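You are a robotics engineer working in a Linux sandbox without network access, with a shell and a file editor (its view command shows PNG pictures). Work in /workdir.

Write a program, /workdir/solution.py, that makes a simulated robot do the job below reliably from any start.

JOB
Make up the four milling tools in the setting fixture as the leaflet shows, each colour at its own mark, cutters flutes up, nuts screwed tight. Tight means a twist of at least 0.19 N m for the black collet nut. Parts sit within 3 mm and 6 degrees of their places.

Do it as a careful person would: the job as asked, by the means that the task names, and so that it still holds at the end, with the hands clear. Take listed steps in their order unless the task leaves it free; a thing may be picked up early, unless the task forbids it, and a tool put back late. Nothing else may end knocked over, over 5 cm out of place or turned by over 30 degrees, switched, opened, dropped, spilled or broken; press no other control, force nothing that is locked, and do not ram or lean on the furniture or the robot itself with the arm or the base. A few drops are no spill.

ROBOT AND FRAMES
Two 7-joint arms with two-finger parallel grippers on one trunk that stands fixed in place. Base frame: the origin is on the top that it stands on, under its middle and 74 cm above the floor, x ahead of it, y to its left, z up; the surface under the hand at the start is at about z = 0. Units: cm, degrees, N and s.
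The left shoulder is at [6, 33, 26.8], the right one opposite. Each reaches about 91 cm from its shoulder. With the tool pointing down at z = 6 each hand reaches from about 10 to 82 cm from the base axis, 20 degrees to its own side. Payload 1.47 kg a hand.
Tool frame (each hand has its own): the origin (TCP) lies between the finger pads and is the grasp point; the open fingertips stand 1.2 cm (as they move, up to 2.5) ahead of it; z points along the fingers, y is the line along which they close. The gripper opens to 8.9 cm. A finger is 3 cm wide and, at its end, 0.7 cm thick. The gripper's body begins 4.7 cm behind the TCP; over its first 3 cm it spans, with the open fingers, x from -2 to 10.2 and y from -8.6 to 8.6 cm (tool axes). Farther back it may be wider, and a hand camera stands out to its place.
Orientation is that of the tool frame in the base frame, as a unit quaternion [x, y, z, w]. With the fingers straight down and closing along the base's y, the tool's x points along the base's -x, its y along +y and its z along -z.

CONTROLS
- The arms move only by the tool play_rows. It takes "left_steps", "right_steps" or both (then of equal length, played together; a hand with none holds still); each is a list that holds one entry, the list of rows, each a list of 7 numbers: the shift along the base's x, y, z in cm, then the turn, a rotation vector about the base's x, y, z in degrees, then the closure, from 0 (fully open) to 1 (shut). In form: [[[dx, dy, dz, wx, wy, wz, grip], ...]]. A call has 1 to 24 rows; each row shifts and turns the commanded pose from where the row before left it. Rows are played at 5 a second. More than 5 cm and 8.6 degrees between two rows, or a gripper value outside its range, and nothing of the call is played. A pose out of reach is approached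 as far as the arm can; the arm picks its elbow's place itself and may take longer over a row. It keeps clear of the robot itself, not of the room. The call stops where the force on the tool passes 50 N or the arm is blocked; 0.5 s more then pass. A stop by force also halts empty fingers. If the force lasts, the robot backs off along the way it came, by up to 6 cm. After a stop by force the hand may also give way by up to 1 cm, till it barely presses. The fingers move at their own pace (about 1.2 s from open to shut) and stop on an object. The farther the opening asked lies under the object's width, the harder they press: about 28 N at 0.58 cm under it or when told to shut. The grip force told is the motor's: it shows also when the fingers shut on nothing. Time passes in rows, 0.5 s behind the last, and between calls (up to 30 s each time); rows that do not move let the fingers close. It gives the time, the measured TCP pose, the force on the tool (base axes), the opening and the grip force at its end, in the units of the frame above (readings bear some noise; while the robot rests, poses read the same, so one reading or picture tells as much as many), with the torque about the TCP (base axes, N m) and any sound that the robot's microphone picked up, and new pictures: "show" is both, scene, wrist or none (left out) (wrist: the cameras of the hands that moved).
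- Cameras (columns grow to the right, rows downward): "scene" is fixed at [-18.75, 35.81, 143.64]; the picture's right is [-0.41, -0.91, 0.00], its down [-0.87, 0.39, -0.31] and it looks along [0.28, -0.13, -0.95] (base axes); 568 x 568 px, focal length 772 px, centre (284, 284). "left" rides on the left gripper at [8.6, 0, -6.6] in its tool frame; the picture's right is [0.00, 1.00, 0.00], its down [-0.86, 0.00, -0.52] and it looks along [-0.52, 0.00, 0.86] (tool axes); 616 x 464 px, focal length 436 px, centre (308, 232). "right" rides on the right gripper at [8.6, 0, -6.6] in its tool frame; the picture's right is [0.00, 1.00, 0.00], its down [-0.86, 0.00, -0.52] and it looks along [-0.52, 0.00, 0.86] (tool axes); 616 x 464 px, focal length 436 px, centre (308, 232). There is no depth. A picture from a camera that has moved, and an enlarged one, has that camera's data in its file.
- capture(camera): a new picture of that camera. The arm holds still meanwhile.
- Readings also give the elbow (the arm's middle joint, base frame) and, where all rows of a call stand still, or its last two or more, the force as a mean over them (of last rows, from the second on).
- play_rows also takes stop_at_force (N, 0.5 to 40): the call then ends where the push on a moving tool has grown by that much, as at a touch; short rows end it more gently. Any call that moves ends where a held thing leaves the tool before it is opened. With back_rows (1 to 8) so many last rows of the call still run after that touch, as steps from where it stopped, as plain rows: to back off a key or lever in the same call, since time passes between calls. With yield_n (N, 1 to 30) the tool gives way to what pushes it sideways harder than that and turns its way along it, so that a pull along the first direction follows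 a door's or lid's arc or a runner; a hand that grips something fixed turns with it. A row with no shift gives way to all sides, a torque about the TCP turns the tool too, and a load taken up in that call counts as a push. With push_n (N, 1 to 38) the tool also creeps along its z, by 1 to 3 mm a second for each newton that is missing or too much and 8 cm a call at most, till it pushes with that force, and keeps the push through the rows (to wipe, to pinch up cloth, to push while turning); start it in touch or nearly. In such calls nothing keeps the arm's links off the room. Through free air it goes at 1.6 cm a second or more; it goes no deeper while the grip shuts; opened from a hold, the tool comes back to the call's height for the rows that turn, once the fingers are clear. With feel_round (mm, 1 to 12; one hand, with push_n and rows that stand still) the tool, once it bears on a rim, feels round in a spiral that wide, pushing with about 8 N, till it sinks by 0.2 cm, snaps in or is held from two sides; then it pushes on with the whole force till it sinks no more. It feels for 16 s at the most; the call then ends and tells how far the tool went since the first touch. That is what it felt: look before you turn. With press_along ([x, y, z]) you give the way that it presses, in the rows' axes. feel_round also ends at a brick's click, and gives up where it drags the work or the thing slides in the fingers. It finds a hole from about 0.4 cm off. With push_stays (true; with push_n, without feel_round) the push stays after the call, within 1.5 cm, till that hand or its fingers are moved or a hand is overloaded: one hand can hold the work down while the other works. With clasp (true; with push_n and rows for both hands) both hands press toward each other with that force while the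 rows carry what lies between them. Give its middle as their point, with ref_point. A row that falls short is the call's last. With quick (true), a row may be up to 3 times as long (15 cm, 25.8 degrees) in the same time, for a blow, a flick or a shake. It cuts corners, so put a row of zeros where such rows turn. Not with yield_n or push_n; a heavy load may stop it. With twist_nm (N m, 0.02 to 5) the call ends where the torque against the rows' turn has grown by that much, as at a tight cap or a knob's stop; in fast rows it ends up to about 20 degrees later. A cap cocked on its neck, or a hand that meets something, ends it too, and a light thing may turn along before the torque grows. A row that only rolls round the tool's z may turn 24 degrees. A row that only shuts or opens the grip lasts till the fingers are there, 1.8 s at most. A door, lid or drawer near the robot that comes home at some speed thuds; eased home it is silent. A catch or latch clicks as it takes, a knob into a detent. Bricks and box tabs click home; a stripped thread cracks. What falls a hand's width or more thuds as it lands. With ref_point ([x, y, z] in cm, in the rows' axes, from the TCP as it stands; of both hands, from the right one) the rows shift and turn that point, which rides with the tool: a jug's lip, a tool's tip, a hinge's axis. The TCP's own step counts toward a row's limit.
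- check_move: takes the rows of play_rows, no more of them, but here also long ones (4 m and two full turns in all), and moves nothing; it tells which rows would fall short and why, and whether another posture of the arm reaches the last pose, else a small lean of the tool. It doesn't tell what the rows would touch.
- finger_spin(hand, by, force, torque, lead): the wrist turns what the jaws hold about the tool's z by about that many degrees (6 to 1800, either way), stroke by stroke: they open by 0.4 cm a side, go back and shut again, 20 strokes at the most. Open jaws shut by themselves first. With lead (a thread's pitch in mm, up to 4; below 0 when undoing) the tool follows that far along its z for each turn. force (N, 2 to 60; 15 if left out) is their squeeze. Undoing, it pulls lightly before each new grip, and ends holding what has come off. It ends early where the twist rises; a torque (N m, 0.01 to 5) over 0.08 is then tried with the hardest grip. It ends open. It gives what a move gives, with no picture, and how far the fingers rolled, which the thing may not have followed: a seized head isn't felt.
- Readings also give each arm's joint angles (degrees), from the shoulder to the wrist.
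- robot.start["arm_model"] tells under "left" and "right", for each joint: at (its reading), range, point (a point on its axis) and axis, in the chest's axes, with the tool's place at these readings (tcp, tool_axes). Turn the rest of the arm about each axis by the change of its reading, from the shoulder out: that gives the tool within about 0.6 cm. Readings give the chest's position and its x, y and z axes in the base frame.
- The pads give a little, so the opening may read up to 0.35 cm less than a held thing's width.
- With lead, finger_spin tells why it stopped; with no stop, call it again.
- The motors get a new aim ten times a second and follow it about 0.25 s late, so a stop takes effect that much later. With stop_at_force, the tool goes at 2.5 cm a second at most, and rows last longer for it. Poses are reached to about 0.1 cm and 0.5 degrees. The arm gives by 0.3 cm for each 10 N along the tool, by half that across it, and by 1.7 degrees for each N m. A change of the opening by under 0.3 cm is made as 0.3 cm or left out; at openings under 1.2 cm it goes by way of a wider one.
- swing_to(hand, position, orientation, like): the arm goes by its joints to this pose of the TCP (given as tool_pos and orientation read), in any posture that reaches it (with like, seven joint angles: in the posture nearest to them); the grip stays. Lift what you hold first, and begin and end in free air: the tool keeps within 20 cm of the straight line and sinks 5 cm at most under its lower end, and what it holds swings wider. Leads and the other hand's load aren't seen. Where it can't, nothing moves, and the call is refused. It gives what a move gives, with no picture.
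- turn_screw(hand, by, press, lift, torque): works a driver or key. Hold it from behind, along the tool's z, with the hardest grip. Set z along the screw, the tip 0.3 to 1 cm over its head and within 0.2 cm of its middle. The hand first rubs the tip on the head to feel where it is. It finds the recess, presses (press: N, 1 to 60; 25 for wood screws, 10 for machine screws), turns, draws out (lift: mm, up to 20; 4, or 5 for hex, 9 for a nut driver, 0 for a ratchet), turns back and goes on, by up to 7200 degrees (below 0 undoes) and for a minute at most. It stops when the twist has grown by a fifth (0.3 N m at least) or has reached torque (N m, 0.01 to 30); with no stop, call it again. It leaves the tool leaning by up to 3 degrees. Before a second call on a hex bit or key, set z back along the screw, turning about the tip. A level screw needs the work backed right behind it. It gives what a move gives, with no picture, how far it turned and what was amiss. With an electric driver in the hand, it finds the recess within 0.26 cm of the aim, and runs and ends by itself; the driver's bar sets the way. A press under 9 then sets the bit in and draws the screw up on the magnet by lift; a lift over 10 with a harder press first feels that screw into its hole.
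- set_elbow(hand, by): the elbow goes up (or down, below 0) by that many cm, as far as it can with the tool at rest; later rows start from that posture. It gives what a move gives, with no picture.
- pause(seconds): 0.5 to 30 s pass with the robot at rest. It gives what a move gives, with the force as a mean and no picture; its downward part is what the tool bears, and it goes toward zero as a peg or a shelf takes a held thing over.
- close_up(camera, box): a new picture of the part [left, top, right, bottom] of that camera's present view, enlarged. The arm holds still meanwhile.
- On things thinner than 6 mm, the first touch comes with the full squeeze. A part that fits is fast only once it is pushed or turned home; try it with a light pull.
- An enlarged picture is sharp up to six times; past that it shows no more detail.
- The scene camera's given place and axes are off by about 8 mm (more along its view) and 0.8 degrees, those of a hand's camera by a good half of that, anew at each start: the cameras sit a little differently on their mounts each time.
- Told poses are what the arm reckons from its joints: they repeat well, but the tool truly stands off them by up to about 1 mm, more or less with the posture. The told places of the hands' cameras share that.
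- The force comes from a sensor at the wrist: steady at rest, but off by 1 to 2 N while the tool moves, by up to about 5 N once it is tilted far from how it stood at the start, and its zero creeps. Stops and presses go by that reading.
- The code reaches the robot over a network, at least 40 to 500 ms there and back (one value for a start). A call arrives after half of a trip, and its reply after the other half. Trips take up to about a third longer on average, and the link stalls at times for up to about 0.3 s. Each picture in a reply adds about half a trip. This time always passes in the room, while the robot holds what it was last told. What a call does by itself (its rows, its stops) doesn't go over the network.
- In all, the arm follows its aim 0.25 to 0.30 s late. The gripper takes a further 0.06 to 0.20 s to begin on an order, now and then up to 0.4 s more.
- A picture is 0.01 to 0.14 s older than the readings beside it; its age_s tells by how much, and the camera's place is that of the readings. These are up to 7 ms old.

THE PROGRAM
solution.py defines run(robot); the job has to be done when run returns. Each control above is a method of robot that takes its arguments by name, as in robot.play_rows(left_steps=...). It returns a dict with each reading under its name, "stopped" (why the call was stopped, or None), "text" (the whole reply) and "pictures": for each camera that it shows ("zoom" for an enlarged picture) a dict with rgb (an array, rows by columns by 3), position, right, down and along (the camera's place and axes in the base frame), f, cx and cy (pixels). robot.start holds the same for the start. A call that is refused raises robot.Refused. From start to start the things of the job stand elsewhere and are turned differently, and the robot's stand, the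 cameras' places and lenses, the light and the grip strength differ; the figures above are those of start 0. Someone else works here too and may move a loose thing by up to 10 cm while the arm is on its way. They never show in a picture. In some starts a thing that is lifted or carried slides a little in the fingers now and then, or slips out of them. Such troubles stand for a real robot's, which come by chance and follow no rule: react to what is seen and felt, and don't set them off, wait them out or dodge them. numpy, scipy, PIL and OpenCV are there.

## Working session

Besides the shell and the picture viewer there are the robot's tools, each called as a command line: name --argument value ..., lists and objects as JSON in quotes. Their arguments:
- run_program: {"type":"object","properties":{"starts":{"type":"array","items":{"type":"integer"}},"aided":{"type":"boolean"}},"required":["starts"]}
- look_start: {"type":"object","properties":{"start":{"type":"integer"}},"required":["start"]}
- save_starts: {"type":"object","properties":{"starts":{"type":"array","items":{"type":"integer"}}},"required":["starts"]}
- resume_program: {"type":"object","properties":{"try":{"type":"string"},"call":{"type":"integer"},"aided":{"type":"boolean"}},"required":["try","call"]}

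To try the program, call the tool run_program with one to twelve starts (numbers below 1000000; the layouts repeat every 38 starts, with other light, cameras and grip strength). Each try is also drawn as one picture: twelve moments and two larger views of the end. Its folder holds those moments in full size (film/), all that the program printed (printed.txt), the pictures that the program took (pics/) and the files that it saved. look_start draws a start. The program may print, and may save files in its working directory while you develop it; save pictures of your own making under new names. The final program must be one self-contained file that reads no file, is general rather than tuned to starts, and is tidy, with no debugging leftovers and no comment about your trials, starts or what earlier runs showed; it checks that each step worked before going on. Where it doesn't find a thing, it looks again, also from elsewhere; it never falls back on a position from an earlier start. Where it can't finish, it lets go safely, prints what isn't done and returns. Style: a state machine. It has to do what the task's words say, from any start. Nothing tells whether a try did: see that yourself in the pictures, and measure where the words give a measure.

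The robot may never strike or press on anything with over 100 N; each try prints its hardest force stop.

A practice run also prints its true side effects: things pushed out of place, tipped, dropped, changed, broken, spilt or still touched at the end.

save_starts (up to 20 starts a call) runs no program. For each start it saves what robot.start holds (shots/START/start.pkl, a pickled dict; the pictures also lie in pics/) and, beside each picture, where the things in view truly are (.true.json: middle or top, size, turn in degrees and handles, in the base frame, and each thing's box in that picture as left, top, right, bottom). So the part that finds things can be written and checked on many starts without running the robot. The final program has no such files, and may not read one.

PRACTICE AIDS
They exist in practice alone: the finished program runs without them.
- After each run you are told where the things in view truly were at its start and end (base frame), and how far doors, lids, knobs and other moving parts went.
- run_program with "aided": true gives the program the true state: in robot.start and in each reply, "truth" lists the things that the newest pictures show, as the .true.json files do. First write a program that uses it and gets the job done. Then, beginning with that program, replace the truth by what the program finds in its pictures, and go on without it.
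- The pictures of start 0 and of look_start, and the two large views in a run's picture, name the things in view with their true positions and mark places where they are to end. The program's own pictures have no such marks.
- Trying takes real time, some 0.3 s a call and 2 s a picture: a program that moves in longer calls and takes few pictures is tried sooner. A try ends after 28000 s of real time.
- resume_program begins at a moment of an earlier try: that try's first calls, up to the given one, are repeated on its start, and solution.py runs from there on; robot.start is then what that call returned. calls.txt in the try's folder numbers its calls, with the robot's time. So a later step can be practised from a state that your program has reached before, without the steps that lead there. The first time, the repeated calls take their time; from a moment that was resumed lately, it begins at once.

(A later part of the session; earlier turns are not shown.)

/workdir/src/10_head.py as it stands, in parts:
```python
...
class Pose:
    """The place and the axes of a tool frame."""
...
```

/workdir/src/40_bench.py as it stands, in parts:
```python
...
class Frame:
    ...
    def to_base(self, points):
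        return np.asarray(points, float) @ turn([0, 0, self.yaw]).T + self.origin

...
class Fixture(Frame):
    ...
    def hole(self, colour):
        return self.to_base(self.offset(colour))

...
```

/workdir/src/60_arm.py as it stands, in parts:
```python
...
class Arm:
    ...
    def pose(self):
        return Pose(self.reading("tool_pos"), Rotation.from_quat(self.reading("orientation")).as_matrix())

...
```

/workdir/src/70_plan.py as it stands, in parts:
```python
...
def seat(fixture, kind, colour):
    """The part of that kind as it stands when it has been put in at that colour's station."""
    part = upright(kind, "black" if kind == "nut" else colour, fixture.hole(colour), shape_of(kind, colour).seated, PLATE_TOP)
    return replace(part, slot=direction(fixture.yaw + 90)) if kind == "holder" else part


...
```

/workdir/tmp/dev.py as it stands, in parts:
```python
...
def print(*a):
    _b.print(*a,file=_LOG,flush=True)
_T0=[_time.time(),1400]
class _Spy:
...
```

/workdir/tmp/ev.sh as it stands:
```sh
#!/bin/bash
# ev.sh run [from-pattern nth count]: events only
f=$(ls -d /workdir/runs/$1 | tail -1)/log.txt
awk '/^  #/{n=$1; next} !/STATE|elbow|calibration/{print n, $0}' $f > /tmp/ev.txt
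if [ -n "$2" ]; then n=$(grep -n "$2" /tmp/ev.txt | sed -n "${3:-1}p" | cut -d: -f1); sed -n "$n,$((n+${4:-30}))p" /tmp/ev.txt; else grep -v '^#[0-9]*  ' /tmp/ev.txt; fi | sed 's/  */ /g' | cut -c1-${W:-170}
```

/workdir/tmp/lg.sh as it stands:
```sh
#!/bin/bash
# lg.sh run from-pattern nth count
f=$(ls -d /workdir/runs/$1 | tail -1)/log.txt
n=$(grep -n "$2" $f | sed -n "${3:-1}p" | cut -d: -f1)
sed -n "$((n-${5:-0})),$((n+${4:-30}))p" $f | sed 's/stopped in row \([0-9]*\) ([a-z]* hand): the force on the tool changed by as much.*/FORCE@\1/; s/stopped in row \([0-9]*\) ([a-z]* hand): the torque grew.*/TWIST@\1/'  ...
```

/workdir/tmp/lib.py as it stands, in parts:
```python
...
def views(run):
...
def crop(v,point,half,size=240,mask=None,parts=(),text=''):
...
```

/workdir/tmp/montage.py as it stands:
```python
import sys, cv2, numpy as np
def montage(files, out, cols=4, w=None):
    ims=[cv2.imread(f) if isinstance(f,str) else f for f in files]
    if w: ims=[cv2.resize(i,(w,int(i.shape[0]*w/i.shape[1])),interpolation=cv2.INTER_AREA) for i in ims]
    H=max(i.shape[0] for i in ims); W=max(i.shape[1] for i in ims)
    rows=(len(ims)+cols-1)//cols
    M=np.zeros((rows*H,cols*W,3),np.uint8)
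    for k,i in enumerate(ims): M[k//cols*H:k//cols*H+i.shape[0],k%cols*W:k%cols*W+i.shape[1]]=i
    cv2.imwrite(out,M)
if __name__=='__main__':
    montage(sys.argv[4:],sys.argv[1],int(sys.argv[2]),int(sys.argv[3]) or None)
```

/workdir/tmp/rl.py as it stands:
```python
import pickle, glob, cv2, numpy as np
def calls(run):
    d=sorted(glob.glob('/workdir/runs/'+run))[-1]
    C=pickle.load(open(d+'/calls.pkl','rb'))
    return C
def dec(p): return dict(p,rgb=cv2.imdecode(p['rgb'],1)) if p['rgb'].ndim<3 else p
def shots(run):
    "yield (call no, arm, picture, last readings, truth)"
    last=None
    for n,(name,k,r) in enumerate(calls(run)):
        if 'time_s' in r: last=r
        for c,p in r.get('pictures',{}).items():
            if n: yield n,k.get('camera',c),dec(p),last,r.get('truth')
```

run_program --starts '[165,168,163,180,183,161,170,171,172,173,174,175]' --aided true

```text
start 165: the program ran to its end; ended at 818 s after 398 calls; force stops 0; side effects: none; picture: runs/028_start165/film.png
truly, at the start (base frame, cm): red tool holder middle [25.3, 21.4, 6.8], turned -47.0 degrees; red collet middle [31.4, -51.3, 2.3], turned -82.0 degrees; red milling cutter middle [43.2, -62.8, 4.8], turned -94.0 degrees; yellow tool holder middle [16.7, 18.6, 6.8], turned -112.0 degrees; yellow collet middle [32.9, -62.0, 2.3], turned -82.0 degrees; yellow milling cutter middle [44.0, -52.0, 4.8], turned -94.0 degrees; green tool holder middle [28.1, 12.8, 6.8], turned -2.0 degrees; green collet middle [30.7, -45.9, 2.3], turned -82.0 degrees; green milling cutter middle [43.6, -57.4, 4.8], turned -94.0 degrees; blue tool holder middle [19.5, 10.1, 6.8], turned -62.0 degrees; blue collet middle [32.2, -56.6, 2.3], turned -82.0 degrees;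 blue milling cutter middle [44.4, -46.6, 4.8], turned -94.0 degrees; black collet nut middle [20.1, -29.2, 1.3], turned 111.0 degrees; black collet nut middle [17.2, -46.2, 1.3], turned 59.0 degrees; black collet nut middle [14.7, -53.8, 1.3], turned 96.0 degrees; black collet nut middle [15.6, -60.9, 1.3], turned 66.0 degrees
truly, at the end (base frame, cm): red tool holder middle [29.0, -1.5, 6.8], turned -91.0 degrees; red collet middle [29.0, -1.5, 12.3], turned 7.0 degrees; yellow tool holder middle [29.0, -10.5, 6.8], turned -91.0 degrees; yellow collet middle [29.0, -10.5, 12.3], turned 5.0 degrees; yellow milling cutter middle [28.9, -10.5, 14.6], turned -20.0 degrees; green tool holder middle [29.0, -19.5, 6.8], turned -90.0 degrees; green collet middle [29.0, -19.5, 12.3], turned -24.0 degrees; green milling cutter middle [29.0, -19.5, 14.6], turned -34.0 degrees; blue tool holder middle [29.0, -28.5, 6.8], turned -90.0 degrees; blue collet middle [28.9, -28.5, 12.3], turned -21.0 degrees; blue milling cutter middle [28.9, -28.5, 14.6], turned -64.0 degrees; black collet nut middle [20.1, -29.2, 1.3], turned 111.0 degrees; black collet nut middle [29.0, -1.5, 13.0], turned 170.0 degrees; black collet nut middle [29.0, -10.5, 13.0], turned -158.0 degrees; black collet nut middle [15.6, -60.9, 1.3], turned 66.0 degrees; collet block middle [31.8, -53.9, 0.9], turned -82.0 degrees
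Traceback (most recent call last):
RuntimeError: DEV watchdog

CRASH
REAL 1402 CPU 175

start 168: the program ran to its end; ended at 1079 s after 453 calls; force stops 0; side effects: none; picture: runs/028_start168/film.png
truly, at the start (base frame, cm): red tool holder middle [26.8, 23.5, 6.8], turned -49.0 degrees; red collet middle [33.9, -46.8, 2.3], turned -88.0 degrees; red milling cutter middle [46.6, -57.3, 4.8], turned -77.0 degrees; yellow tool holder middle [18.1, 21.1, 6.8], turned -114.0 degrees; yellow collet middle [34.3, -57.6, 2.3], turned -88.0 degrees; yellow milling cutter middle [44.2, -46.8, 4.8], turned -77.0 degrees; green tool holder middle [29.2, 14.8, 6.8], turned -4.0 degrees; green collet middle [33.7, -41.4, 2.3], turned -88.0 degrees; green milling cutter middle [45.4, -52.1, 4.8], turned -77.0 degrees; blue tool holder middle [20.6, 12.4, 6.8], turned -64.0 degrees; blue collet middle [34.1, -52.2, 2.3], turned -88.0 degrees; blue milling cutter middle [43.0, -41.6, 4.8], turned -77.0 degrees; black collet nut middle [16.9, -27.2, 1.3], turned 58.0 degrees; black collet nut middle [25.7, -42.7, 1.3], turned 98.0 degrees; black collet nut middle [22.0, -59.8, 1.3], turned 85.0 degrees; holder stand middle [23.7, 17.9, 3.9], turned -74.0 degrees
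truly, at the end (base frame, cm): red tool holder middle [29.0, -1.5, 6.8], turned -91.0 degrees; red collet middle [29.0, -1.5, 12.3], turned -13.0 degrees; red milling cutter middle [29.0, -1.5, 14.6], turned -27.0 degrees; yellow tool holder middle [29.0, -10.5, 6.8], turned -89.0 degrees; yellow collet middle [29.1, -10.5, 12.3], turned 1.0 degrees; yellow milling cutter middle [29.0, -10.5, 14.6], turned -16.0 degrees; green tool holder middle [29.0, -19.5, 6.8], turned -90.0 degrees; green collet middle [29.1, -19.5, 12.3], turned -45.0 degrees; green milling cutter middle [29.0, -19.5, 14.6], turned -17.0 degrees; blue tool holder middle [29.1, -28.5, 6.8], turned -90.0 degrees; blue collet middle [29.0, -28.5, 12.3], turned -43.0 degrees; blue milling cutter middle [29.0, -28.5, 14.6], turned -46.0 degrees; black collet nut middle [29.0, -1.5, 13.4], turned -91.0 degrees; black collet nut middle [13.1, -42.2, 1.3], turned 107.0 degrees; black collet nut middle [25.7, -42.7, 1.3], turned 98.0 degrees; black collet nut middle [22.0, -59.8, 1.3], turned 85.0 degrees
carry: the red cutter has left the fingers
Traceback (most recent call last):
RuntimeError: DEV watchdog

CRASH
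REAL 1400 CPU 122

start 163: the program ran to its end; ended at 1147 s after 457 calls; force stops 0; side effects: none; picture: runs/028_start163/film.png
truly, at the start (base frame, cm): red tool holder middle [45.3, 31.6, 6.8], turned -97.0 degrees; red collet middle [32.2, -38.4, 2.3], turned -80.0 degrees; red milling cutter middle [43.8, -39.1, 4.8], turned -84.0 degrees; yellow tool holder middle [37.7, 36.4, 6.8], turned -162.0 degrees; yellow collet middle [34.1, -49.1, 2.3], turned -80.0 degrees; yellow milling cutter middle [42.7, -28.4, 4.8], turned -84.0 degrees; green tool holder middle [40.6, 24.0, 6.8], turned -52.0 degrees; green collet middle [31.2, -33.1, 2.3], turned -80.0 degrees; green milling cutter middle [43.2, -33.8, 4.8], turned -84.0 degrees; blue tool holder middle [32.9, 28.7, 6.8], turned -112.0 degrees; blue collet middle [33.1, -43.7, 2.3], turned -80.0 degrees; blue milling cutter middle [42.1, -23.0, 4.8], turned -84.0 degrees; black collet nut middle [15.9, -18.1, 1.3], turned 118.0 degrees; black collet nut middle [15.8, -31.7, 1.3], turned 94.0 degrees; black collet nut middle [17.5, -38.6, 1.3], turned 73.0 degrees; holder stand middle [39.1, 30.2, 3.9], turned -122.0 degrees
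truly, at the end (base frame, cm): red tool holder middle [29.0, 8.6, 6.8], turned -91.0 degrees; red collet middle [29.0, 8.6, 12.3], turned -6.0 degrees; red milling cutter middle [29.0, 8.5, 14.6], turned -11.0 degrees; yellow tool holder middle [29.0, -0.5, 6.8], turned 90.0 degrees; yellow collet middle [29.0, -0.5, 12.3], turned 12.0 degrees; yellow milling cutter middle [29.0, -0.5, 14.6], turned -40.0 degrees; green tool holder middle [29.0, -9.5, 6.8], turned -90.0 degrees; green collet middle [29.0, -9.5, 12.3], turned -32.0 degrees; green milling cutter middle [29.0, -9.5, 14.6], turned -39.0 degrees; blue tool holder middle [29.0, -18.5, 6.8], turned 91.0 degrees; blue collet middle [29.0, -18.5, 12.3], turned -19.0 degrees; blue milling cutter middle [29.0, -18.5, 14.6], turned -69.0 degrees; black collet nut middle [29.0, 8.6, 13.0], turned 96.0 degrees; black collet nut middle [15.8, -31.7, 1.3], turned 94.0 degrees; black collet nut middle [17.5, -38.6, 1.3], turned 73.0 degrees; black collet nut middle [12.9, -54.4, 1.3], turned 117.0 degrees
approach: the right hand did not get there: out of reach
n.py", line 1855, in search
RuntimeError: DEV watchdog

CRASH
REAL 1402 CPU 142

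start 180: the program ran to its end; ended at 1078 s after 462 calls; force stops 0; side effects: none; picture: runs/028_start180/film.png
truly, at the start (base frame, cm): red tool holder middle [46.7, 34.8, 6.8], turned -58.0 degrees; red collet middle [33.5, -38.7, 2.3], turned -88.0 degrees; red milling cutter middle [52.1, -48.2, 4.8], turned -74.0 degrees; yellow tool holder middle [37.8, 33.7, 6.8], turned -123.0 degrees; yellow collet middle [33.9, -49.5, 2.3], turned -88.0 degrees; green tool holder middle [47.9, 25.9, 6.8], turned -13.0 degrees; green collet middle [33.3, -33.3, 2.3], turned -88.0 degrees; blue tool holder middle [39.0, 24.7, 6.8], turned -73.0 degrees; blue collet middle [33.7, -44.1, 2.3], turned -88.0 degrees; blue milling cutter middle [47.6, -32.6, 4.8], turned -74.0 degrees; black collet nut middle [22.5, -30.9, 1.3], turned 119.0 degrees; black collet nut middle [12.8, -25.7, 1.3], turned 125.0 degrees; black collet nut middle [25.8, -39.5, 1.3], turned 79.0 degrees; leaflet middle [54.7, -3.8, 13.3], turned -101.0 degrees; holder stand middle [42.9, 29.8, 3.9], turned -83.0 degrees; collet block middle [33.6, -41.4, 0.9], turned -88.0 degrees
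truly, at the end (base frame, cm): red tool holder middle [29.0, 8.6, 6.8], turned -91.0 degrees; red collet middle [29.0, 8.6, 12.3], turned -15.0 degrees; red milling cutter middle [29.0, 8.6, 14.6], turned 0.0 degrees; yellow tool holder middle [29.0, -0.5, 6.8], turned 89.0 degrees; yellow collet middle [29.0, -0.4, 12.3], turned -1.0 degrees; yellow milling cutter middle [29.0, -0.4, 14.6], turned -16.0 degrees; green tool holder middle [29.0, -9.4, 6.8], turned -91.0 degrees; green collet middle [29.0, -9.4, 12.3], turned -43.0 degrees; green milling cutter middle [29.0, -9.4, 14.6], turned -15.0 degrees; blue tool holder middle [29.0, -18.4, 6.8], turned -91.0 degrees; blue collet middle [29.0, -18.5, 12.3], turned -30.0 degrees; blue milling cutter middle [29.0, -18.5, 14.6], turned -45.0 degrees; black collet nut middle [29.0, -0.5, 13.0], turned -172.0 degrees; black collet nut middle [29.0, 8.6, 13.0], turned 145.0 degrees; black collet nut middle [29.0, -9.4, 13.0], turned 143.0 degrees; black collet nut middle [29.0, -18.4, 13.0], turned -143.0 degrees
All four tools are made up.
REAL 1335 CPU 49

start 183: the program ran to its end; ended at 1040 s after 449 calls; force stops 0; side effects: none; picture: runs/028_start183/film.png
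truly, at the start (base frame, cm): red tool holder middle [40.9, 28.4, 6.8], turned -42.0 degrees; red collet middle [30.6, -51.0, 2.3], turned -88.0 degrees; red milling cutter middle [40.1, -46.4, 4.8], turned -109.0 degrees; yellow tool holder middle [32.6, 24.9, 6.8], turned -107.0 degrees; yellow collet middle [31.0, -61.8, 2.3], turned -88.0 degrees; yellow milling cutter middle [43.6, -36.1, 4.8], turned -109.0 degrees; green tool holder middle [44.4, 20.1, 6.8], turned 3.0 degrees; green collet middle [30.4, -45.6, 2.3], turned -88.0 degrees; green milling cutter middle [41.8, -41.3, 4.8], turned -109.0 degrees; blue tool holder middle [36.1, 16.6, 6.8], turned -57.0 degrees; blue collet middle [30.8, -56.4, 2.3], turned -88.0 degrees; blue milling cutter middle [45.3, -31.0, 4.8], turned -109.0 degrees; black collet nut middle [17.9, -35.2, 1.3], turned 97.0 degrees; black collet nut middle [10.8, -46.7, 1.3], turned 77.0 degrees; black collet nut middle [11.5, -54.6, 1.3], turned 82.0 degrees; black collet nut middle [20.1, -54.9, 1.3], turned 120.0 degrees
truly, at the end (base frame, cm): red tool holder middle [29.0, -1.5, 6.8], turned -91.0 degrees; red milling cutter middle [28.9, -1.5, 14.6], turned -43.0 degrees; yellow tool holder middle [29.0, -10.5, 6.8], turned -91.0 degrees; yellow milling cutter middle [29.0, -10.6, 14.6], turned -64.0 degrees; green tool holder middle [29.0, -19.5, 6.8], turned -91.0 degrees; green milling cutter middle [29.0, -19.5, 14.6], turned -66.0 degrees; blue tool holder middle [29.0, -28.5, 6.8], turned -91.0 degrees; blue collet middle [29.1, -28.5, 12.3], turned -30.0 degrees; blue milling cutter middle [29.1, -28.5, 14.6], turned -96.0 degrees; black collet nut middle [29.0, -28.5, 13.0], turned 111.0 degrees; black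 collet nut middle [29.0, -1.5, 13.0], turned 167.0 degrees; black collet nut middle [29.0, -19.5, 13.0], turned -170.0 degrees; black collet nut middle [29.0, -10.5, 13.0], turned -134.0 degrees; collet block middle [30.7, -53.7, 0.9], turned -88.0 degrees
approach: the right hand did not get there: out of reach
grasp: the left hand did not get there: out of reach
All four tools are made up.
REAL 1322 CPU 64

start 161: the program ran to its end; ended at 1152 s after 442 calls; force stops 0; side effects: none; picture: runs/028_start161/film.png
truly, at the start (base frame, cm): red tool holder middle [41.3, 56.3, 6.8], turned -53.0 degrees; red collet middle [32.1, -22.2, 2.3], turned -86.0 degrees; red milling cutter middle [42.9, -30.9, 4.8], turned -87.0 degrees; yellow tool holder middle [32.5, 54.5, 6.8], turned -118.0 degrees; yellow collet middle [32.8, -33.0, 2.3], turned -86.0 degrees; yellow milling cutter middle [42.4, -20.1, 4.8], turned -87.0 degrees; green tool holder middle [43.1, 47.5, 6.8], turned -8.0 degrees; green collet middle [31.7, -16.8, 2.3], turned -86.0 degrees; green milling cutter middle [42.6, -25.5, 4.8], turned -87.0 degrees; blue tool holder middle [34.3, 45.7, 6.8], turned -68.0 degrees; blue collet middle [32.4, -27.6, 2.3], turned -86.0 degrees; blue milling cutter middle [42.1, -14.7, 4.8], turned -87.0 degrees; black collet nut middle [16.5, -11.4, 1.3], turned 111.0 degrees; black collet nut middle [23.9, -11.6, 1.3], turned 109.0 degrees; black collet nut middle [14.7, -23.0, 1.3], turned 82.0 degrees; black collet nut middle [21.3, -28.7, 1.3], turned 94.0 degrees
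truly, at the end (base frame, cm): red tool holder middle [29.0, 28.5, 6.8], turned -91.0 degrees; red milling cutter middle [29.0, 28.5, 14.6], turned -29.0 degrees; yellow tool holder middle [29.0, 19.5, 6.8], turned 89.0 degrees; yellow collet middle [29.0, 19.5, 12.3], turned -31.0 degrees; yellow milling cutter middle [29.0, 19.5, 14.6], turned -44.0 degrees; green tool holder middle [29.0, 10.5, 6.8], turned -91.0 degrees; green collet middle [28.9, 10.5, 12.3], turned -60.0 degrees; green milling cutter middle [28.9, 10.5, 14.6], turned -43.0 degrees; blue tool holder middle [29.0, 1.5, 6.8], turned -91.0 degrees; blue collet middle [29.0, 1.5, 12.3], turned -75.0 degrees; blue milling cutter middle [29.0, 1.5, 14.6], turned -60.0 degrees; black collet nut middle [29.0, 19.5, 13.0], turned 155.0 degrees; black collet nut middle [29.0, 28.5, 13.0], turned 156.0 degrees; black collet nut middle [29.0, 10.5, 13.0], turned 138.0 degrees; black collet nut middle [29.0, 1.5, 13.0], turned -162.0 degrees; holder stand middle [37.8, 51.0, 3.9], turned -78.0 degrees
All four tools are made up.
REAL 1375 CPU 52

start 170: the program ran to its end; ended at 1031 s after 388 calls; force stops 0; side effects: none; picture: runs/028_start170/film.png
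truly, at the start (base frame, cm): red tool holder middle [30.3, 42.6, 6.8], turned -69.0 degrees; red collet middle [32.4, -30.1, 2.3], turned -91.0 degrees; red milling cutter middle [41.5, -27.5, 4.8], turned -94.0 degrees; yellow collet middle [32.2, -40.9, 2.3], turned -91.0 degrees; yellow milling cutter middle [42.4, -16.7, 4.8], turned -94.0 degrees; green tool holder middle [29.7, 33.7, 6.8], turned -24.0 degrees; green collet middle [32.5, -24.7, 2.3], turned -91.0 degrees; green milling cutter middle [42.0, -22.1, 4.8], turned -94.0 degrees; blue collet middle [32.3, -35.5, 2.3], turned -91.0 degrees; blue milling cutter middle [42.8, -11.3, 4.8], turned -94.0 degrees; black collet nut middle [21.9, -19.1, 1.3], turned 78.0 degrees; black collet nut middle [16.6, -37.8, 1.3], turned 112.0 degrees; black collet nut middle [24.9, -47.5, 1.3], turned 60.0 degrees; holder stand middle [25.5, 38.4, 3.9], turned -94.0 degrees; leaflet middle [59.2, 4.4, 13.3], turned -87.0 degrees; cutter block middle [42.2, -19.4, 1.4], turned -94.0 degrees
truly, at the end (base frame, cm): red tool holder middle [29.0, 18.5, 6.8], turned -91.0 degrees; red collet middle [29.0, 18.4, 12.3], turned -31.0 degrees; red milling cutter middle [29.0, 18.4, 14.6], turned -36.0 degrees; yellow tool holder middle [29.0, 9.5, 6.8], turned 89.0 degrees; yellow collet middle [29.0, 9.5, 12.3], turned -16.0 degrees; yellow milling cutter middle [29.0, 9.5, 14.6], turned -82.0 degrees; green tool holder middle [29.0, 0.5, 6.8], turned -91.0 degrees; green milling cutter middle [29.0, 0.5, 14.6], turned -96.0 degrees; blue tool holder middle [29.0, -8.5, 6.8], turned -91.0 degrees; blue milling cutter middle [29.0, -8.4, 14.6], turned -81.0 degrees; black collet nut middle [29.0, 18.5, 13.0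], turned 107.0 degrees; black collet nut middle [29.0, 9.5, 13.0], turned 103.0 degrees; black collet nut middle [29.0, 0.5, 13.0], turned -167.0 degrees; black collet nut middle [29.0, -8.5, 13.0], turned 149.0 degrees; holder stand middle [25.5, 38.4, 3.9], turned -94.0 degrees
All four tools are made up.
REAL 1251 CPU 30

start 171: the program ran to its end; ended at 900 s after 374 calls; force stops 0; side effects: none; picture: runs/028_start171/film.png
truly, at the start (base frame, cm): red tool holder middle [26.3, 57.7, 6.8], turned -54.0 degrees; red collet middle [34.0, -15.4, 2.3], turned -93.0 degrees; red milling cutter middle [50.3, -28.4, 4.8], turned -76.0 degrees; yellow tool holder middle [17.4, 55.9, 6.8], turned -119.0 degrees; yellow collet middle [33.5, -26.1, 2.3], turned -93.0 degrees; yellow milling cutter middle [47.6, -17.9, 4.8], turned -76.0 degrees; green tool holder middle [28.0, 48.9, 6.8], turned -9.0 degrees; green collet middle [34.2, -10.0, 2.3], turned -93.0 degrees; green milling cutter middle [49.0, -23.2, 4.8], turned -76.0 degrees; blue tool holder middle [19.2, 47.1, 6.8], turned -69.0 degrees; blue collet middle [33.7, -20.8, 2.3], turned -93.0 degrees; blue milling cutter middle [46.3, -12.7, 4.8], turned -76.0 degrees; black collet nut middle [11.9, -1.9, 1.3], turned 111.0 degrees; black collet nut middle [11.4, -15.1, 1.3], turned 78.0 degrees; black collet nut middle [25.5, -25.2, 1.3], turned 88.0 degrees; black collet nut middle [22.3, -19.2, 1.3], turned 91.0 degrees
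truly, at the end (base frame, cm): red tool holder middle [29.0, 28.5, 6.8], turned -91.0 degrees; red collet middle [29.0, 28.5, 12.3], turned -48.0 degrees; red milling cutter middle [29.0, 28.5, 14.6], turned -17.0 degrees; yellow tool holder middle [29.0, 19.5, 6.8], turned 89.0 degrees; yellow collet middle [29.0, 19.5, 12.3], turned -64.0 degrees; yellow milling cutter middle [29.0, 19.5, 14.6], turned -33.0 degrees; green tool holder middle [29.0, 10.5, 6.8], turned -91.0 degrees; green collet middle [29.0, 10.5, 12.3], turned -80.0 degrees; green milling cutter middle [29.0, 10.5, 14.6], turned -32.0 degrees; blue tool holder middle [29.0, 1.6, 6.8], turned 89.0 degrees; blue collet middle [29.1, 1.5, 12.3], turned -61.0 degrees; blue milling cutter middle [29.1, 1.5, 14.6], turned -47.0 degrees; black collet nut middle [29.0, 28.5, 13.0], turned -169.0 degrees; black collet nut middle [29.0, 19.5, 13.0], turned 132.0 degrees; black collet nut middle [29.0, 1.6, 13.0], turned 104.0 degrees; black collet nut middle [29.0, 10.5, 13.0], turned 120.0 degrees
All four tools are made up.
REAL 1162 CPU 31

start 172: the program ran to its end; ended at 1029 s after 422 calls; force stops 0; side effects: none; picture: runs/028_start172/film.png
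truly, at the start (base frame, cm): red tool holder middle [40.8, 27.4, 6.8], turned -55.0 degrees; red collet middle [33.9, -46.7, 2.3], turned -91.0 degrees; yellow tool holder middle [31.9, 25.8, 6.8], turned -120.0 degrees; yellow collet middle [33.8, -57.5, 2.3], turned -91.0 degrees; yellow milling cutter middle [50.3, -48.1, 4.8], turned -61.0 degrees; green tool holder middle [42.3, 18.5, 6.8], turned -10.0 degrees; green collet middle [34.0, -41.3, 2.3], turned -91.0 degrees; blue tool holder middle [33.4, 17.0, 6.8], turned -70.0 degrees; blue collet middle [33.8, -52.1, 2.3], turned -91.0 degrees; blue milling cutter middle [47.7, -43.4, 4.8], turned -61.0 degrees; black collet nut middle [18.3, -31.9, 1.3], turned 94.0 degrees; black collet nut middle [22.2, -49.5, 1.3], turned 119.0 degrees; black collet nut middle [11.8, -57.4, 1.3], turned 99.0 degrees; holder stand middle [37.1, 22.2, 3.9], turned -80.0 degrees; leaflet middle [54.5, -13.8, 13.3], turned -98.0 degrees
truly, at the end (base frame, cm): red tool holder middle [29.0, -1.5, 6.8], turned -90.0 degrees; red collet middle [29.0, -1.5, 12.3], turned -15.0 degrees; red milling cutter middle [29.0, -1.5, 14.6], turned 35.0 degrees; yellow tool holder middle [29.0, -10.5, 6.8], turned -89.0 degrees; yellow collet middle [29.0, -10.5, 12.3], turned -1.0 degrees; yellow milling cutter middle [29.0, -10.5, 14.6], turned -2.0 degrees; green tool holder middle [29.0, -19.5, 6.8], turned -90.0 degrees; green collet middle [29.0, -19.5, 12.3], turned -45.0 degrees; green milling cutter middle [29.0, -19.5, 14.6], turned -2.0 degrees; blue tool holder middle [29.0, -28.5, 6.8], turned -90.0 degrees; blue collet middle [29.0, -28.4, 12.3], turned -54.0 degrees; blue milling cutter middle [29.0, -28.4, 14.6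], turned -31.0 degrees; black collet nut middle [18.3, -31.9, 1.3], turned 94.0 degrees; black collet nut middle [12.6, -47.7, 1.3], turned 88.0 degrees; black collet nut middle [29.0, -1.5, 13.5], turned -136.0 degrees; black collet nut middle [11.8, -57.4, 1.3], turned 99.0 degrees
insert: the red cutter does not go in
Traceback (most recent call last):
RuntimeError: DEV watchdog

CRASH
REAL 1402 CPU 105

start 173: the program ran to its end; ended at 1168 s after 489 calls; force stops 0; side effects: tool nut3 is still touched; picture: runs/028_start173/film.png
truly, at the start (base frame, cm): red tool holder middle [31.5, 43.9, 6.8], turned -58.0 degrees; red collet middle [32.8, -27.4, 2.3], turned -89.0 degrees; yellow collet middle [33.0, -38.2, 2.3], turned -89.0 degrees; green tool holder middle [32.6, 34.9, 6.8], turned -13.0 degrees; green collet middle [32.7, -22.0, 2.3], turned -89.0 degrees; green milling cutter middle [41.9, -35.6, 4.8], turned -83.0 degrees; blue tool holder middle [23.6, 33.8, 6.8], turned -73.0 degrees; blue collet middle [32.9, -32.8, 2.3], turned -89.0 degrees; blue milling cutter middle [40.6, -24.9, 4.8], turned -83.0 degrees; black collet nut middle [20.3, -19.7, 1.3], turned 111.0 degrees; black collet nut middle [25.6, -28.7, 1.3], turned 86.0 degrees; black collet nut middle [18.9, -28.8, 1.3], turned 99.0 degrees; black collet nut middle [23.7, -43.6, 1.3], turned 126.0 degrees; leaflet middle [53.8, 10.0, 13.3], turned -95.0 degrees; holder stand middle [27.5, 38.8, 3.9], turned -83.0 degrees
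truly, at the end (base frame, cm): red tool holder middle [29.0, 18.5, 6.8], turned -91.0 degrees; yellow tool holder middle [29.0, 9.5, 6.8], turned 89.0 degrees; yellow collet middle [29.0, 9.5, 12.3], turned -15.0 degrees; yellow milling cutter middle [29.0, 9.5, 14.6], turned -24.0 degrees; green tool holder middle [29.0, 0.5, 6.8], turned -91.0 degrees; green collet middle [29.0, 0.5, 12.3], turned -74.0 degrees; green milling cutter middle [29.0, 0.4, 14.6], turned -24.0 degrees; blue tool holder middle [29.0, -8.5, 6.8], turned -89.0 degrees; blue collet middle [29.0, -8.5, 12.3], turned -42.0 degrees; blue milling cutter middle [29.0, -8.5, 14.6], turned -51.0 degrees; black collet nut middle [29.0, 18.5, 13.0], turned 82.0 degrees; black collet nut middle [29.0, 0.5, 13.0], turned 62.0 degrees; black collet nut middle [29.0, 9.5, 13.0], turned 157.0 degrees; black collet nut middle [29.0, -8.5, 13.0], turned -144.0 degrees; collet block middle [33.0, -30.1, 0.9], turned -89.0 degrees; cutter block middle [41.5, -32.9, 1.4], turned -83.0 degrees
carry: the black nut has left the fingers
Traceback (most recent call last):
RuntimeError: DEV watchdog

CRASH
REAL 1406 CPU 70

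start 174: the program ran to its end; ended at 932 s after 348 calls; force stops 0; side effects: tool nut3 is still touched; picture: runs/028_start174/film.png
truly, at the start (base frame, cm): red tool holder middle [51.6, 52.0, 6.8], turned -86.0 degrees; red collet middle [31.5, -16.1, 2.3], turned -84.0 degrees; red milling cutter middle [40.7, -29.4, 4.8], turned -106.0 degrees; yellow tool holder middle [43.2, 55.2, 6.8], turned -151.0 degrees; yellow collet middle [32.6, -26.8, 2.3], turned -84.0 degrees; yellow milling cutter middle [43.7, -19.0, 4.8], turned -106.0 degrees; green tool holder middle [48.4, 43.6, 6.8], turned -41.0 degrees; green collet middle [30.9, -10.7, 2.3], turned -84.0 degrees; green milling cutter middle [42.2, -24.2, 4.8], turned -106.0 degrees; blue tool holder middle [40.0, 46.8, 6.8], turned -101.0 degrees; blue collet middle [32.0, -21.4, 2.3], turned -84.0 degrees; blue milling cutter middle [45.2, -13.9, 4.8], turned -106.0 degrees; black collet nut middle [19.4, -4.9, 1.3], turned 105.0 degrees; black collet nut middle [12.2, -7.4, 1.3], turned 78.0 degrees; black collet nut middle [13.9, -22.5, 1.3], turned 120.0 degrees; black collet nut middle [19.6, -33.6, 1.3], turned 88.0 degrees
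truly, at the end (base frame, cm): red tool holder middle [29.0, 28.5, 6.8], turned -91.0 degrees; yellow tool holder middle [29.0, 19.5, 6.8], turned 89.0 degrees; yellow collet middle [29.0, 19.5, 12.3], turned -56.0 degrees; yellow milling cutter middle [29.0, 19.5, 14.6], turned -63.0 degrees; green tool holder middle [29.0, 10.5, 6.8], turned -91.0 degrees; green collet middle [29.0, 10.6, 12.3], turned -70.0 degrees; green milling cutter middle [29.0, 10.6, 14.6], turned -63.0 degrees; blue tool holder middle [29.0, 1.5, 6.8], turned 90.0 degrees; blue collet middle [29.0, 1.5, 12.3], turned -56.0 degrees; blue milling cutter middle [29.0, 1.5, 14.6], turned -106.0 degrees; black collet nut middle [29.0, 28.5, 13.0], turned 170.0 degrees; black collet nut middle [12.2, -7.4, 1.3], turned 78.0 degrees; black collet nut middle [29.0, 19.5, 13.0], turned -148.0 degrees; black collet nut middle [29.0, 10.5, 13.2], turned -82.0 degrees; leaflet middle [48.2, 13.1, 13.3], turned -89.0 degrees; collet block middle [31.7, -18.8, 0.9], turned -84.0 degrees
Traceback (most recent call last):
RuntimeError: DEV watchdog

CRASH
REAL 1402 CPU 271

start 175: the program ran to its end; ended at 1149 s after 454 calls; force stops 0; side effects: none; picture: runs/028_start175/film.png
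truly, at the start (base frame, cm): red tool holder middle [36.3, 56.4, 6.8], turned -41.0 degrees; red collet middle [32.6, -18.3, 2.3], turned -98.0 degrees; red milling cutter middle [50.7, -30.0, 4.8], turned -82.0 degrees; yellow tool holder middle [28.1, 52.8, 6.8], turned -106.0 degrees; yellow collet middle [31.2, -29.0, 2.3], turned -98.0 degrees; yellow milling cutter middle [49.2, -19.3, 4.8], turned -82.0 degrees; green tool holder middle [40.0, 48.1, 6.8], turned 4.0 degrees; green collet middle [33.3, -13.0, 2.3], turned -98.0 degrees; green milling cutter middle [50.0, -24.7, 4.8], turned -82.0 degrees; blue tool holder middle [31.7, 44.5, 6.8], turned -56.0 degrees; blue collet middle [31.9, -23.7, 2.3], turned -98.0 degrees; blue milling cutter middle [48.5, -14.0, 4.8], turned -82.0 degrees; black collet nut middle [24.3, -15.8, 1.3], turned 74.0 degrees; holder stand middle [34.0, 50.4, 3.9], turned -66.0 degrees; leaflet middle [57.3, 23.3, 13.3], turned -91.0 degrees; cutter block middle [49.6, -22.0, 1.4], turned -82.0 degrees
truly, at the end (base frame, cm): red tool holder middle [29.0, 28.5, 6.8], turned -91.0 degrees; red collet middle [29.0, 28.6, 12.3], turned -60.0 degrees; red milling cutter middle [29.0, 28.6, 14.6], turned -24.0 degrees; yellow tool holder middle [29.0, 19.5, 6.8], turned 89.0 degrees; yellow collet middle [29.0, 19.5, 12.3], turned -37.0 degrees; yellow milling cutter middle [28.9, 19.5, 14.6], turned -36.0 degrees; green tool holder middle [29.0, 10.5, 6.8], turned -91.0 degrees; green collet middle [29.0, 10.6, 12.3], turned -87.0 degrees; green milling cutter middle [29.0, 10.6, 14.6], turned -40.0 degrees; blue tool holder middle [29.0, 1.5, 6.8], turned -91.0 degrees; blue collet middle [29.0, 1.6, 12.3], turned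 -84.0 degrees; blue milling cutter middle [29.0, 1.5, 14.6], turned -52.0 degrees; black collet nut middle [29.0, 28.5, 13.0], turned 80.0 degrees; black collet nut middle [29.0, 19.5, 13.0], turned 120.0 degrees; black collet nut middle [29.0, 1.5, 13.0], turned 77.0 degrees; black collet nut middle [29.0, 10.5, 13.0], turned 108.0 degrees
Traceback (most recent call last):
RuntimeError: DEV watchdog

CRASH
REAL 1402 CPU 61
```

```bash
cd /workdir; sed -i 's/_T0=\[_time.time(),1400\]/_T0=[_time.time(),4000]/' tmp/dev.py; python3 tmp/sm.py '028*' 260; W=170 tmp/ev.sh 028_start163 'plan black nut' 2 14; W=170 tmp/ev.sh 028_start174 'plan black nut' 1 40 | grep -v 'locate\|firm\|proud\|seated\|tight' | head -12
```

```text
== 028_start161
#442; swings; 3
== 028_start163
#199 rnut #234 !approach: is no longer where it was L1 h1.3 w4.2 p-0>0 pr0.0
#314 ynut #319 !approach: out of reach #457 !n.py", line 1855, in search #457 !
#457; swings; 7;     if _time.time()-_T0[0]>_T0[1]: raise RuntimeError('DEV watchdog'); RuntimeError: DEV watchdog; CRASH
== 028_start165
#374 gnut #398 !Traceback (most recent call last): #398 !
#398; swings; 3;     if _time.time()-_T0[0]>_T0[1]: raise RuntimeError('DEV watchdog'); RuntimeError: DEV watchdog; CRASH
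== 028_start168
#55 yhol i pr1.4 #102 !release: is not seen in its place (29,-10,8 t0) L0 h9.5 w3.6 p-0>0 pr0.0
#208 rcut pr3.2 i pr3.2 i pr2.8 i pr2.9 i pr3.1 i pr2.9 #276 !insert: does not go in (29,-2,20 t3) R8 h6.0 w0.6 p-30>60 #315 !carry: has left the fingers (59,-54,0 t90) R8 h6.0 w0.6 p-30>60 i pr0.1
#377 bcut pr3.2 i pr0.1
#401 rnut pr0.0 #453 !Traceback (most recent call last): #453 !
#453; swings; 9;     if _time.time()-_T0[0]>_T0[1]: raise RuntimeError('DEV watchdog'); RuntimeError: DEV watchdog; CRASH
== 028_start170
#388; swings; 3
== 028_start171
#374; swings; 2
== 028_start172
#83 bhol #93 !grasp: has left the fingers (34,17,7 t0) L0 h9.5 w3.6 p0>0 i pr0.7
#146 ycol i pr0.0
#190 rcut pr3.2 i pr2.2 i pr3.3 i pr3.4 i pr3.3 i pr3.5 #258 !insert: does not go in (29,-1,20 t1) R9 h6.0 w0.6 p-10>80 i pr0.1
#337 bcut pr3.2 i pr0.0
#362 rnut pr0.6 #422 !Traceback (most recent call last): #422 !
#422; swings; 3;     if _time.time()-_T0[0]>_T0[1]: raise RuntimeError('DEV watchdog'); RuntimeError: DEV watchdog; CRASH
== 028_start173
#55 yhol #63 !carry: has left the fingers (23,43,7 t0) L1 h9.5 w3.6 p-10>-10 pr2.4
#107 bhol i pr0.6
#288 ynut #297 !carry: has left the fingers R6 h1.3 w4.2 p-30>lay R0 h1.3 w4.2 p-0>-0 pr0.1
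#397 gnut i pr0.6
#451 bnut pr0.1 #489 !Traceback (most recent call last): #489 !
#489; swings; 4;     if _time.time()-_T0[0]>_T0[1]: raise RuntimeError('DEV watchdog'); RuntimeError: DEV watchdog; CRASH
== 028_start174
#323 gnut pr0.0 #348 !Traceback (most recent call last): #348 !
#348; swings; 2;     if _time.time()-_T0[0]>_T0[1]: raise RuntimeError('DEV watchdog'); RuntimeError: DEV watchdog; CRASH
== 028_start175
#55 yhol i pr0.1
#75 ghol i pr0.8
#201 bcut pr3.3 i pr0.1
#275 ynut i pr0.5
#401 bnut pr0.1 #454 !Traceback (most recent call last): #454 !
#454; swings; 5;     if _time.time()-_T0[0]>_T0[1]: raise RuntimeError('DEV watchdog'); RuntimeError: DEV watchdog; CRASH
== 028_start180
#185 bcut pr3.1 i pr-0.1
#462; swings; 6
== 028_start183
#151 rcut i pr-0.0
#210 rnut #213 !approach: out of reach L9 h1.3 w4.2 p-10b-7>lay #230 !grasp: out of reach R12 h1.3 w4.2 p-30b14>lay R3 h1.3 w4.2 p-30>-30 pr0.0
#449; swings; 6
#232 plan black nut [13.73 3.77 0.1 ] 0 0.0 right cost 0.0 hold 1.3 w 4.2 [90. 0. 0.] [75. -0. 0.] None
#234 locate black nut 0.03 [1.51 0.93 0. ]
#234 approach: the black nut is no longer where it was
#235 truth black collet nut [8.3, 8.8, 1.3] 61.0 0
#235 truth black collet nut [15.8, -31.7, 1.3] 94.0 0
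#235 truth black collet nut [17.5, -38.6, 1.3] 73.0 0
#261 leaflet [33. -9. 1.3] 0.18 0.06
#261 leads [14. 4. 1.] 3.0@8,9,2 3.0@8,9,2 3.0@8,9,2
#268 examine black nut [8.27 8.82 1.35] 0 [0.94 0.91]
#272 plan black nut [8.27 8.82 0.05] 0 0.0 left cost 0.9 hold 1.3 w 4.2 [-75. -0. 0.] [-45. 0. 0.] None
#274 locate black nut 0.83 [ 0.05 -0.05 0. ]
#275 locate black nut 0.77 [ 0.05 -0.05 0. ]
#279 firm 0.76
#282 proud 0.02 True
#284 seated black nut 0.86 [0.05 0.04 0.03] 0.4
#206 plan black nut [19.43 -4.78 -0. ] 0 0.0 left cost 0.2 hold 1.3 w 4.2 [-150. 0. 0.] [-90. -0. 0.] None
#249 rejected left 1.6 [ 30. -10. 0.] [ 45. -10. 0.] False
#250 rejected left 2.8 [-75. 20. 0.] [-75. 20. 0.] False
#251 rejected left 3.2 [-180. 20. 0.] [-90. 20. 0.] False
#252 rejected left 3.3 [ 75. -20. 0.] [ 45. -20. 0.] False
#254 plan black nut [ 13.83 -22.45 -0. ] 0 0.0 right cost 5.0 hold 1.3 w 4.2 [ 60. -30. 0.] [ 90. -30. 0.] [ 14. -14. 1.]
#276 examine black nut [ 13.7 -14.24 1.37] 0 [0.89 0.89 0.88 0.86]
#278 rejected left 0.1 [-105. -0. 0.] [-60. -0. 0.] False
#279 rejected left 0.1 [-15. 0. 0.] [45. -0. 0.] False
#280 plan black nut [ 13.7 -14.24 0.07] 0 0.0 left cost 0.1 hold 1.3 w 4.2 [-165. -0. 0.] [-105. 0. 0.] None
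#324 plan black nut [ 19.63 -33.6 -0. ] 0 0.0 left cost 1.2 hold 1.3 w 4.2 [ 15. -10. 0.] [ 45. -10. 0.] None
#348 Traceback (most recent call last):
```

```bash
cd /workdir; W=150 tmp/ev.sh 028_start168 'plan red cutter' 1 17; W=150 tmp/ev.sh 028_start172 'plan red cutter' 1 17;  W=150 tmp/lg.sh 028_start168 'STATE INSERT cutter red' 1 4 3; grep -h 'seated red collet\|seated red holder\|calibration' runs/028_start168/log.txt runs/028_start172/log.txt | cut -c1-190
```

```text
#209 plan red cutter [ 46.78 -57.4 0.8 ] 0 2.8 right cost 0.0 hold 6.0 w 0.6 [-30. -0. 0.] [60. -0. 0.] None
#210 locate red cutter 0.7 [-0.24 0.15 -0. ]
#211 locate red cutter 0.69 [ 0.05 -0.05 -0. ]
#215 firm 0.7
#217 proud 3.21 True
#228 held red cutter [0.67 0.58] [0.73 0.61] [-0.03 -0.02 0.04] 0.4 [28.94 -1.49 19.96] 0.7
#231 proud 3.17 True
#238 held red cutter [0.72 0.25 0.35] [0.6 0.29 0.57] [-0.39 -0.02 0.53] 4.9 [29.03 -1.5 19.46] 5.0
#242 proud 2.8 True
#249 held red cutter [0.55 0.33 0.49] [0.42 0.46 0.69] [-0.35 -0.05 -0.19] 4.3 [29.14 -1.39 20.11] 4.6
#253 proud 2.91 True
#261 held red cutter [0.49 0.42 0.62] [0.55 0.48 0.67] [ 0.13 0.04 -0.15] 1.3 [28.88 -1.7 20.17] 1.4
#264 proud 3.12 True
#271 held red cutter [0.55 0.34 0.63] [0.55 0.42 0.63] [0.08 0.02 0.21] 1.1 [29.25 -1.62 19.77] 0.9
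#275 proud 2.89 True
#276 insert: the red cutter does not go in
#277 truth red milling cutter [28.7, -1.5, 20.5] 5.0 3
#297 leaflet [ 33.1 -16. -16.7] 0.26 0.12
#191 plan red cutter [ 55.7 -57.42 0.8 ] 0 2.8 right cost 0.0 hold 6.0 w 0.6 [-30. -0. 0.] [45. -0. 0.] None
#192 locate red cutter 0.69 [-0.24 -0.05 -0. ]
#193 locate red cutter 0.69 [ 0.05 -0.05 0. ]
#198 firm 0.56
#200 proud 3.24 True
#207 held red cutter [0.55 0.28 0.34] [0.32 0.43 0.58] [-0.13 0.08 0.13] 6.0 [29.1 -1.2 19.86] 6.3
#211 proud 2.25 True
#218 held red cutter [0.29 0.36 0.54] [0.37 0.44 0.65] [-0.08 0.04 -0.1 ] 1.4 [28.93 -1.31 20.1 ] 1.2
#221 proud 3.34 True
#230 held red cutter [0.34 0.17] [0.65 0.54] [ 0.06 -0.04 -0.08] 4.8 [28.88 -1.36 20.11] 5.1
#233 proud 3.43 True
#242 held red cutter [0.65 0.53] [0.65 0.56] [-0.07 -0.01 0.05] 0.1 [28.72 -1.54 19.96] 0.2
#245 proud 3.27 True
#254 held red cutter [0.64 0.57] [0.63 0.58] [ 0.03 -0.02 -0.11] 1.0 [29.22 -1.5 20.08] 1.0
#257 proud 3.49 True
#258 insert: the red cutter does not go in
#259 truth red milling cutter [28.8, -1.3, 19.9] 14.0 1
#281 leaflet [ 60.5 -17.1 -21.8] 0.07 0.03
 STATE CARRY cutter red
  #215 24 r 542.8 29.07,-1.42,23.92 yp 60.0,0.2 F -0.1,0.3,0.3 Tz 0.0 w 0.61 26.8
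 firm 0.7
 STATE INSERT cutter red
  #216 12 r 546.1 29.08,-1.42,21.71 yp 60.0,0.2 F -0.3,0.4,0 Tz 0.0 w 0.61 26.7 FORCE@12
  #217 2 r 547.1 29.09,-1.41,21.72 yp 60.0,0.2 F -0.2,0.5,0.1 Tz 0.0 w 0.61 27.2
 proud 3.21 True
  #218 5 r 548.7 28.98,-1.45,23.91 yp 60.1,-0.0 F -0.3,0.4,0.3 Tz 0.01 w 0.61 26.9
 calibration right Fixture(origin=array([ 29.05292863, -14.94941865,   7.80002362]), yaw=np.float64(0.1453656651596289)) 0.906576980568012 [-0.67  0.49  0.55  0.33 -0.14  0.35] [1.   0.98 1.
 calibration left Fixture(origin=array([ 29.01911083, -15.05732908,   7.80000574]), yaw=np.float64(0.1408050322958706)) 0.8823959094229364 [-0.29  0.16  0.31 -0.02 -0.35  0.34] [1.02 1.   0.
 seated red holder 0.8 [ 0.04  0.05 -0.06] 0.7
 seated red collet 0.85 [ 0.04 -0.01 -0.04] 0.9
 calibration right Fixture(origin=array([ 28.9686851 , -14.85509874,   7.79999689]), yaw=np.float64(0.19244148850139414)) 0.9338905775075987 [-0.21 -0.05  0.38 -0.13  0.56  0.22] [1.02 0.98 
 calibration left Fixture(origin=array([ 28.97007299, -15.03860801,   7.80002682]), yaw=np.float64(0.16334762619977483)) 0.900953778429934 [-0.46 -0.53  0.5  -0.17 -0.32  0.33] [0.99 0.99 1.
 seated red holder 0.82 [ 0.09 -0.01 -0.03] 0.4
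 seated red collet 0.89 [ 0.04 -0.09 -0.01] 0.4
```

```bash
cd /workdir/tmp; cat > a1.py <<'E'
from lib import *
ims=[]
for run,n0,n1 in (('028_start168',208,276),('028_start172',190,258)):
    V=[x for x in views(run) if n0<x['n']<n1 and x['held']]
    pt=V[0]['fixture'].hole('red')+[0,0,9]
    for x in V[:6]:
        v=x['view']; 
        r=x['r']; pose=Pose(np.array(r[x['arm']+'_tool_pos']),Rotation.from_quat(r[x['arm']+'_orientation']).as_matrix())
        ims.append(crop(v,pt,5 if x['cam']!=x['arm'] else 4,250,text=str(x['n']),parts=[pose.to_base(x['held']),seat(x['fixture'],'collet','red')] if len(ims)%6>2 else []))
        print(x['n'],[(t['name'],t['centre'],t['tilt']) for t in r['truth'] if t['name'].startswith('red')])
montage(ims,'m.jpg',6)
E
python3 a1.py
```

```text
215 [('red tool holder', [29.0, -1.5, 6.8], 0), ('red collet', [29.1, -1.5, 12.3], 0), ('red milling cutter', [29.1, -1.5, 20.0], 0)]
218 [('red tool holder', [29.0, -1.5, 6.8], 0), ('red collet', [29.0, -1.5, 12.3], 0), ('red milling cutter', [29.0, -1.5, 20.0], 1)]
223 [('red tool holder', [29.0, -1.5, 6.8], 0), ('red collet', [29.0, -1.5, 12.3], 0), ('red milling cutter', [29.0, -1.5, 20.0], 1)]
232 [('red tool holder', [29.0, -1.5, 6.8], 0), ('red collet', [29.0, -1.5, 12.3], 0), ('red milling cutter', [29.1, -1.5, 20.1], 1)]
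235 [('red tool holder', [29.0, -1.5, 6.8], 0), ('red collet', [29.0, -1.5, 12.3], 0), ('red milling cutter', [29.0, -1.5, 20.1], 1)]
237 [('red tool holder', [29.0, -1.5, 6.8], 0), ('red collet', [29.0, -1.5, 12.3], 0), ('red milling cutter', [29.0, -1.5, 20.1], 1)]
198 [('red tool holder', [29.0, -1.5, 6.8], 0), ('red collet', [29.0, -1.5, 12.3], 0), ('red milling cutter', [29.0, -1.3, 20.0], 0)]
201 [('red tool holder', [29.0, -1.5, 6.8], 0), ('red collet', [29.0, -1.5, 12.3], 0), ('red milling cutter', [29.0, -1.4, 20.0], 1)]
204 [('red tool holder', [29.0, -1.5, 6.8], 0), ('red collet', [29.0, -1.5, 12.3], 0), ('red milling cutter', [29.0, -1.4, 20.0], 1)]
206 [('red tool holder', [29.0, -1.5, 6.8], 0), ('red collet', [29.0, -1.5, 12.3], 0), ('red milling cutter', [29.0, -1.4, 20.0], 1)]
212 [('red tool holder', [29.0, -1.5, 6.8], 0), ('red collet', [29.0, -1.5, 12.3], 0), ('red milling cutter', [28.8, -1.6, 20.1], 4)]
215 [('red tool holder', [29.0, -1.5, 6.8], 0), ('red collet', [29.0, -1.5, 12.3], 0), ('red milling cutter', [28.8, -1.6, 20.1], 4)]
```

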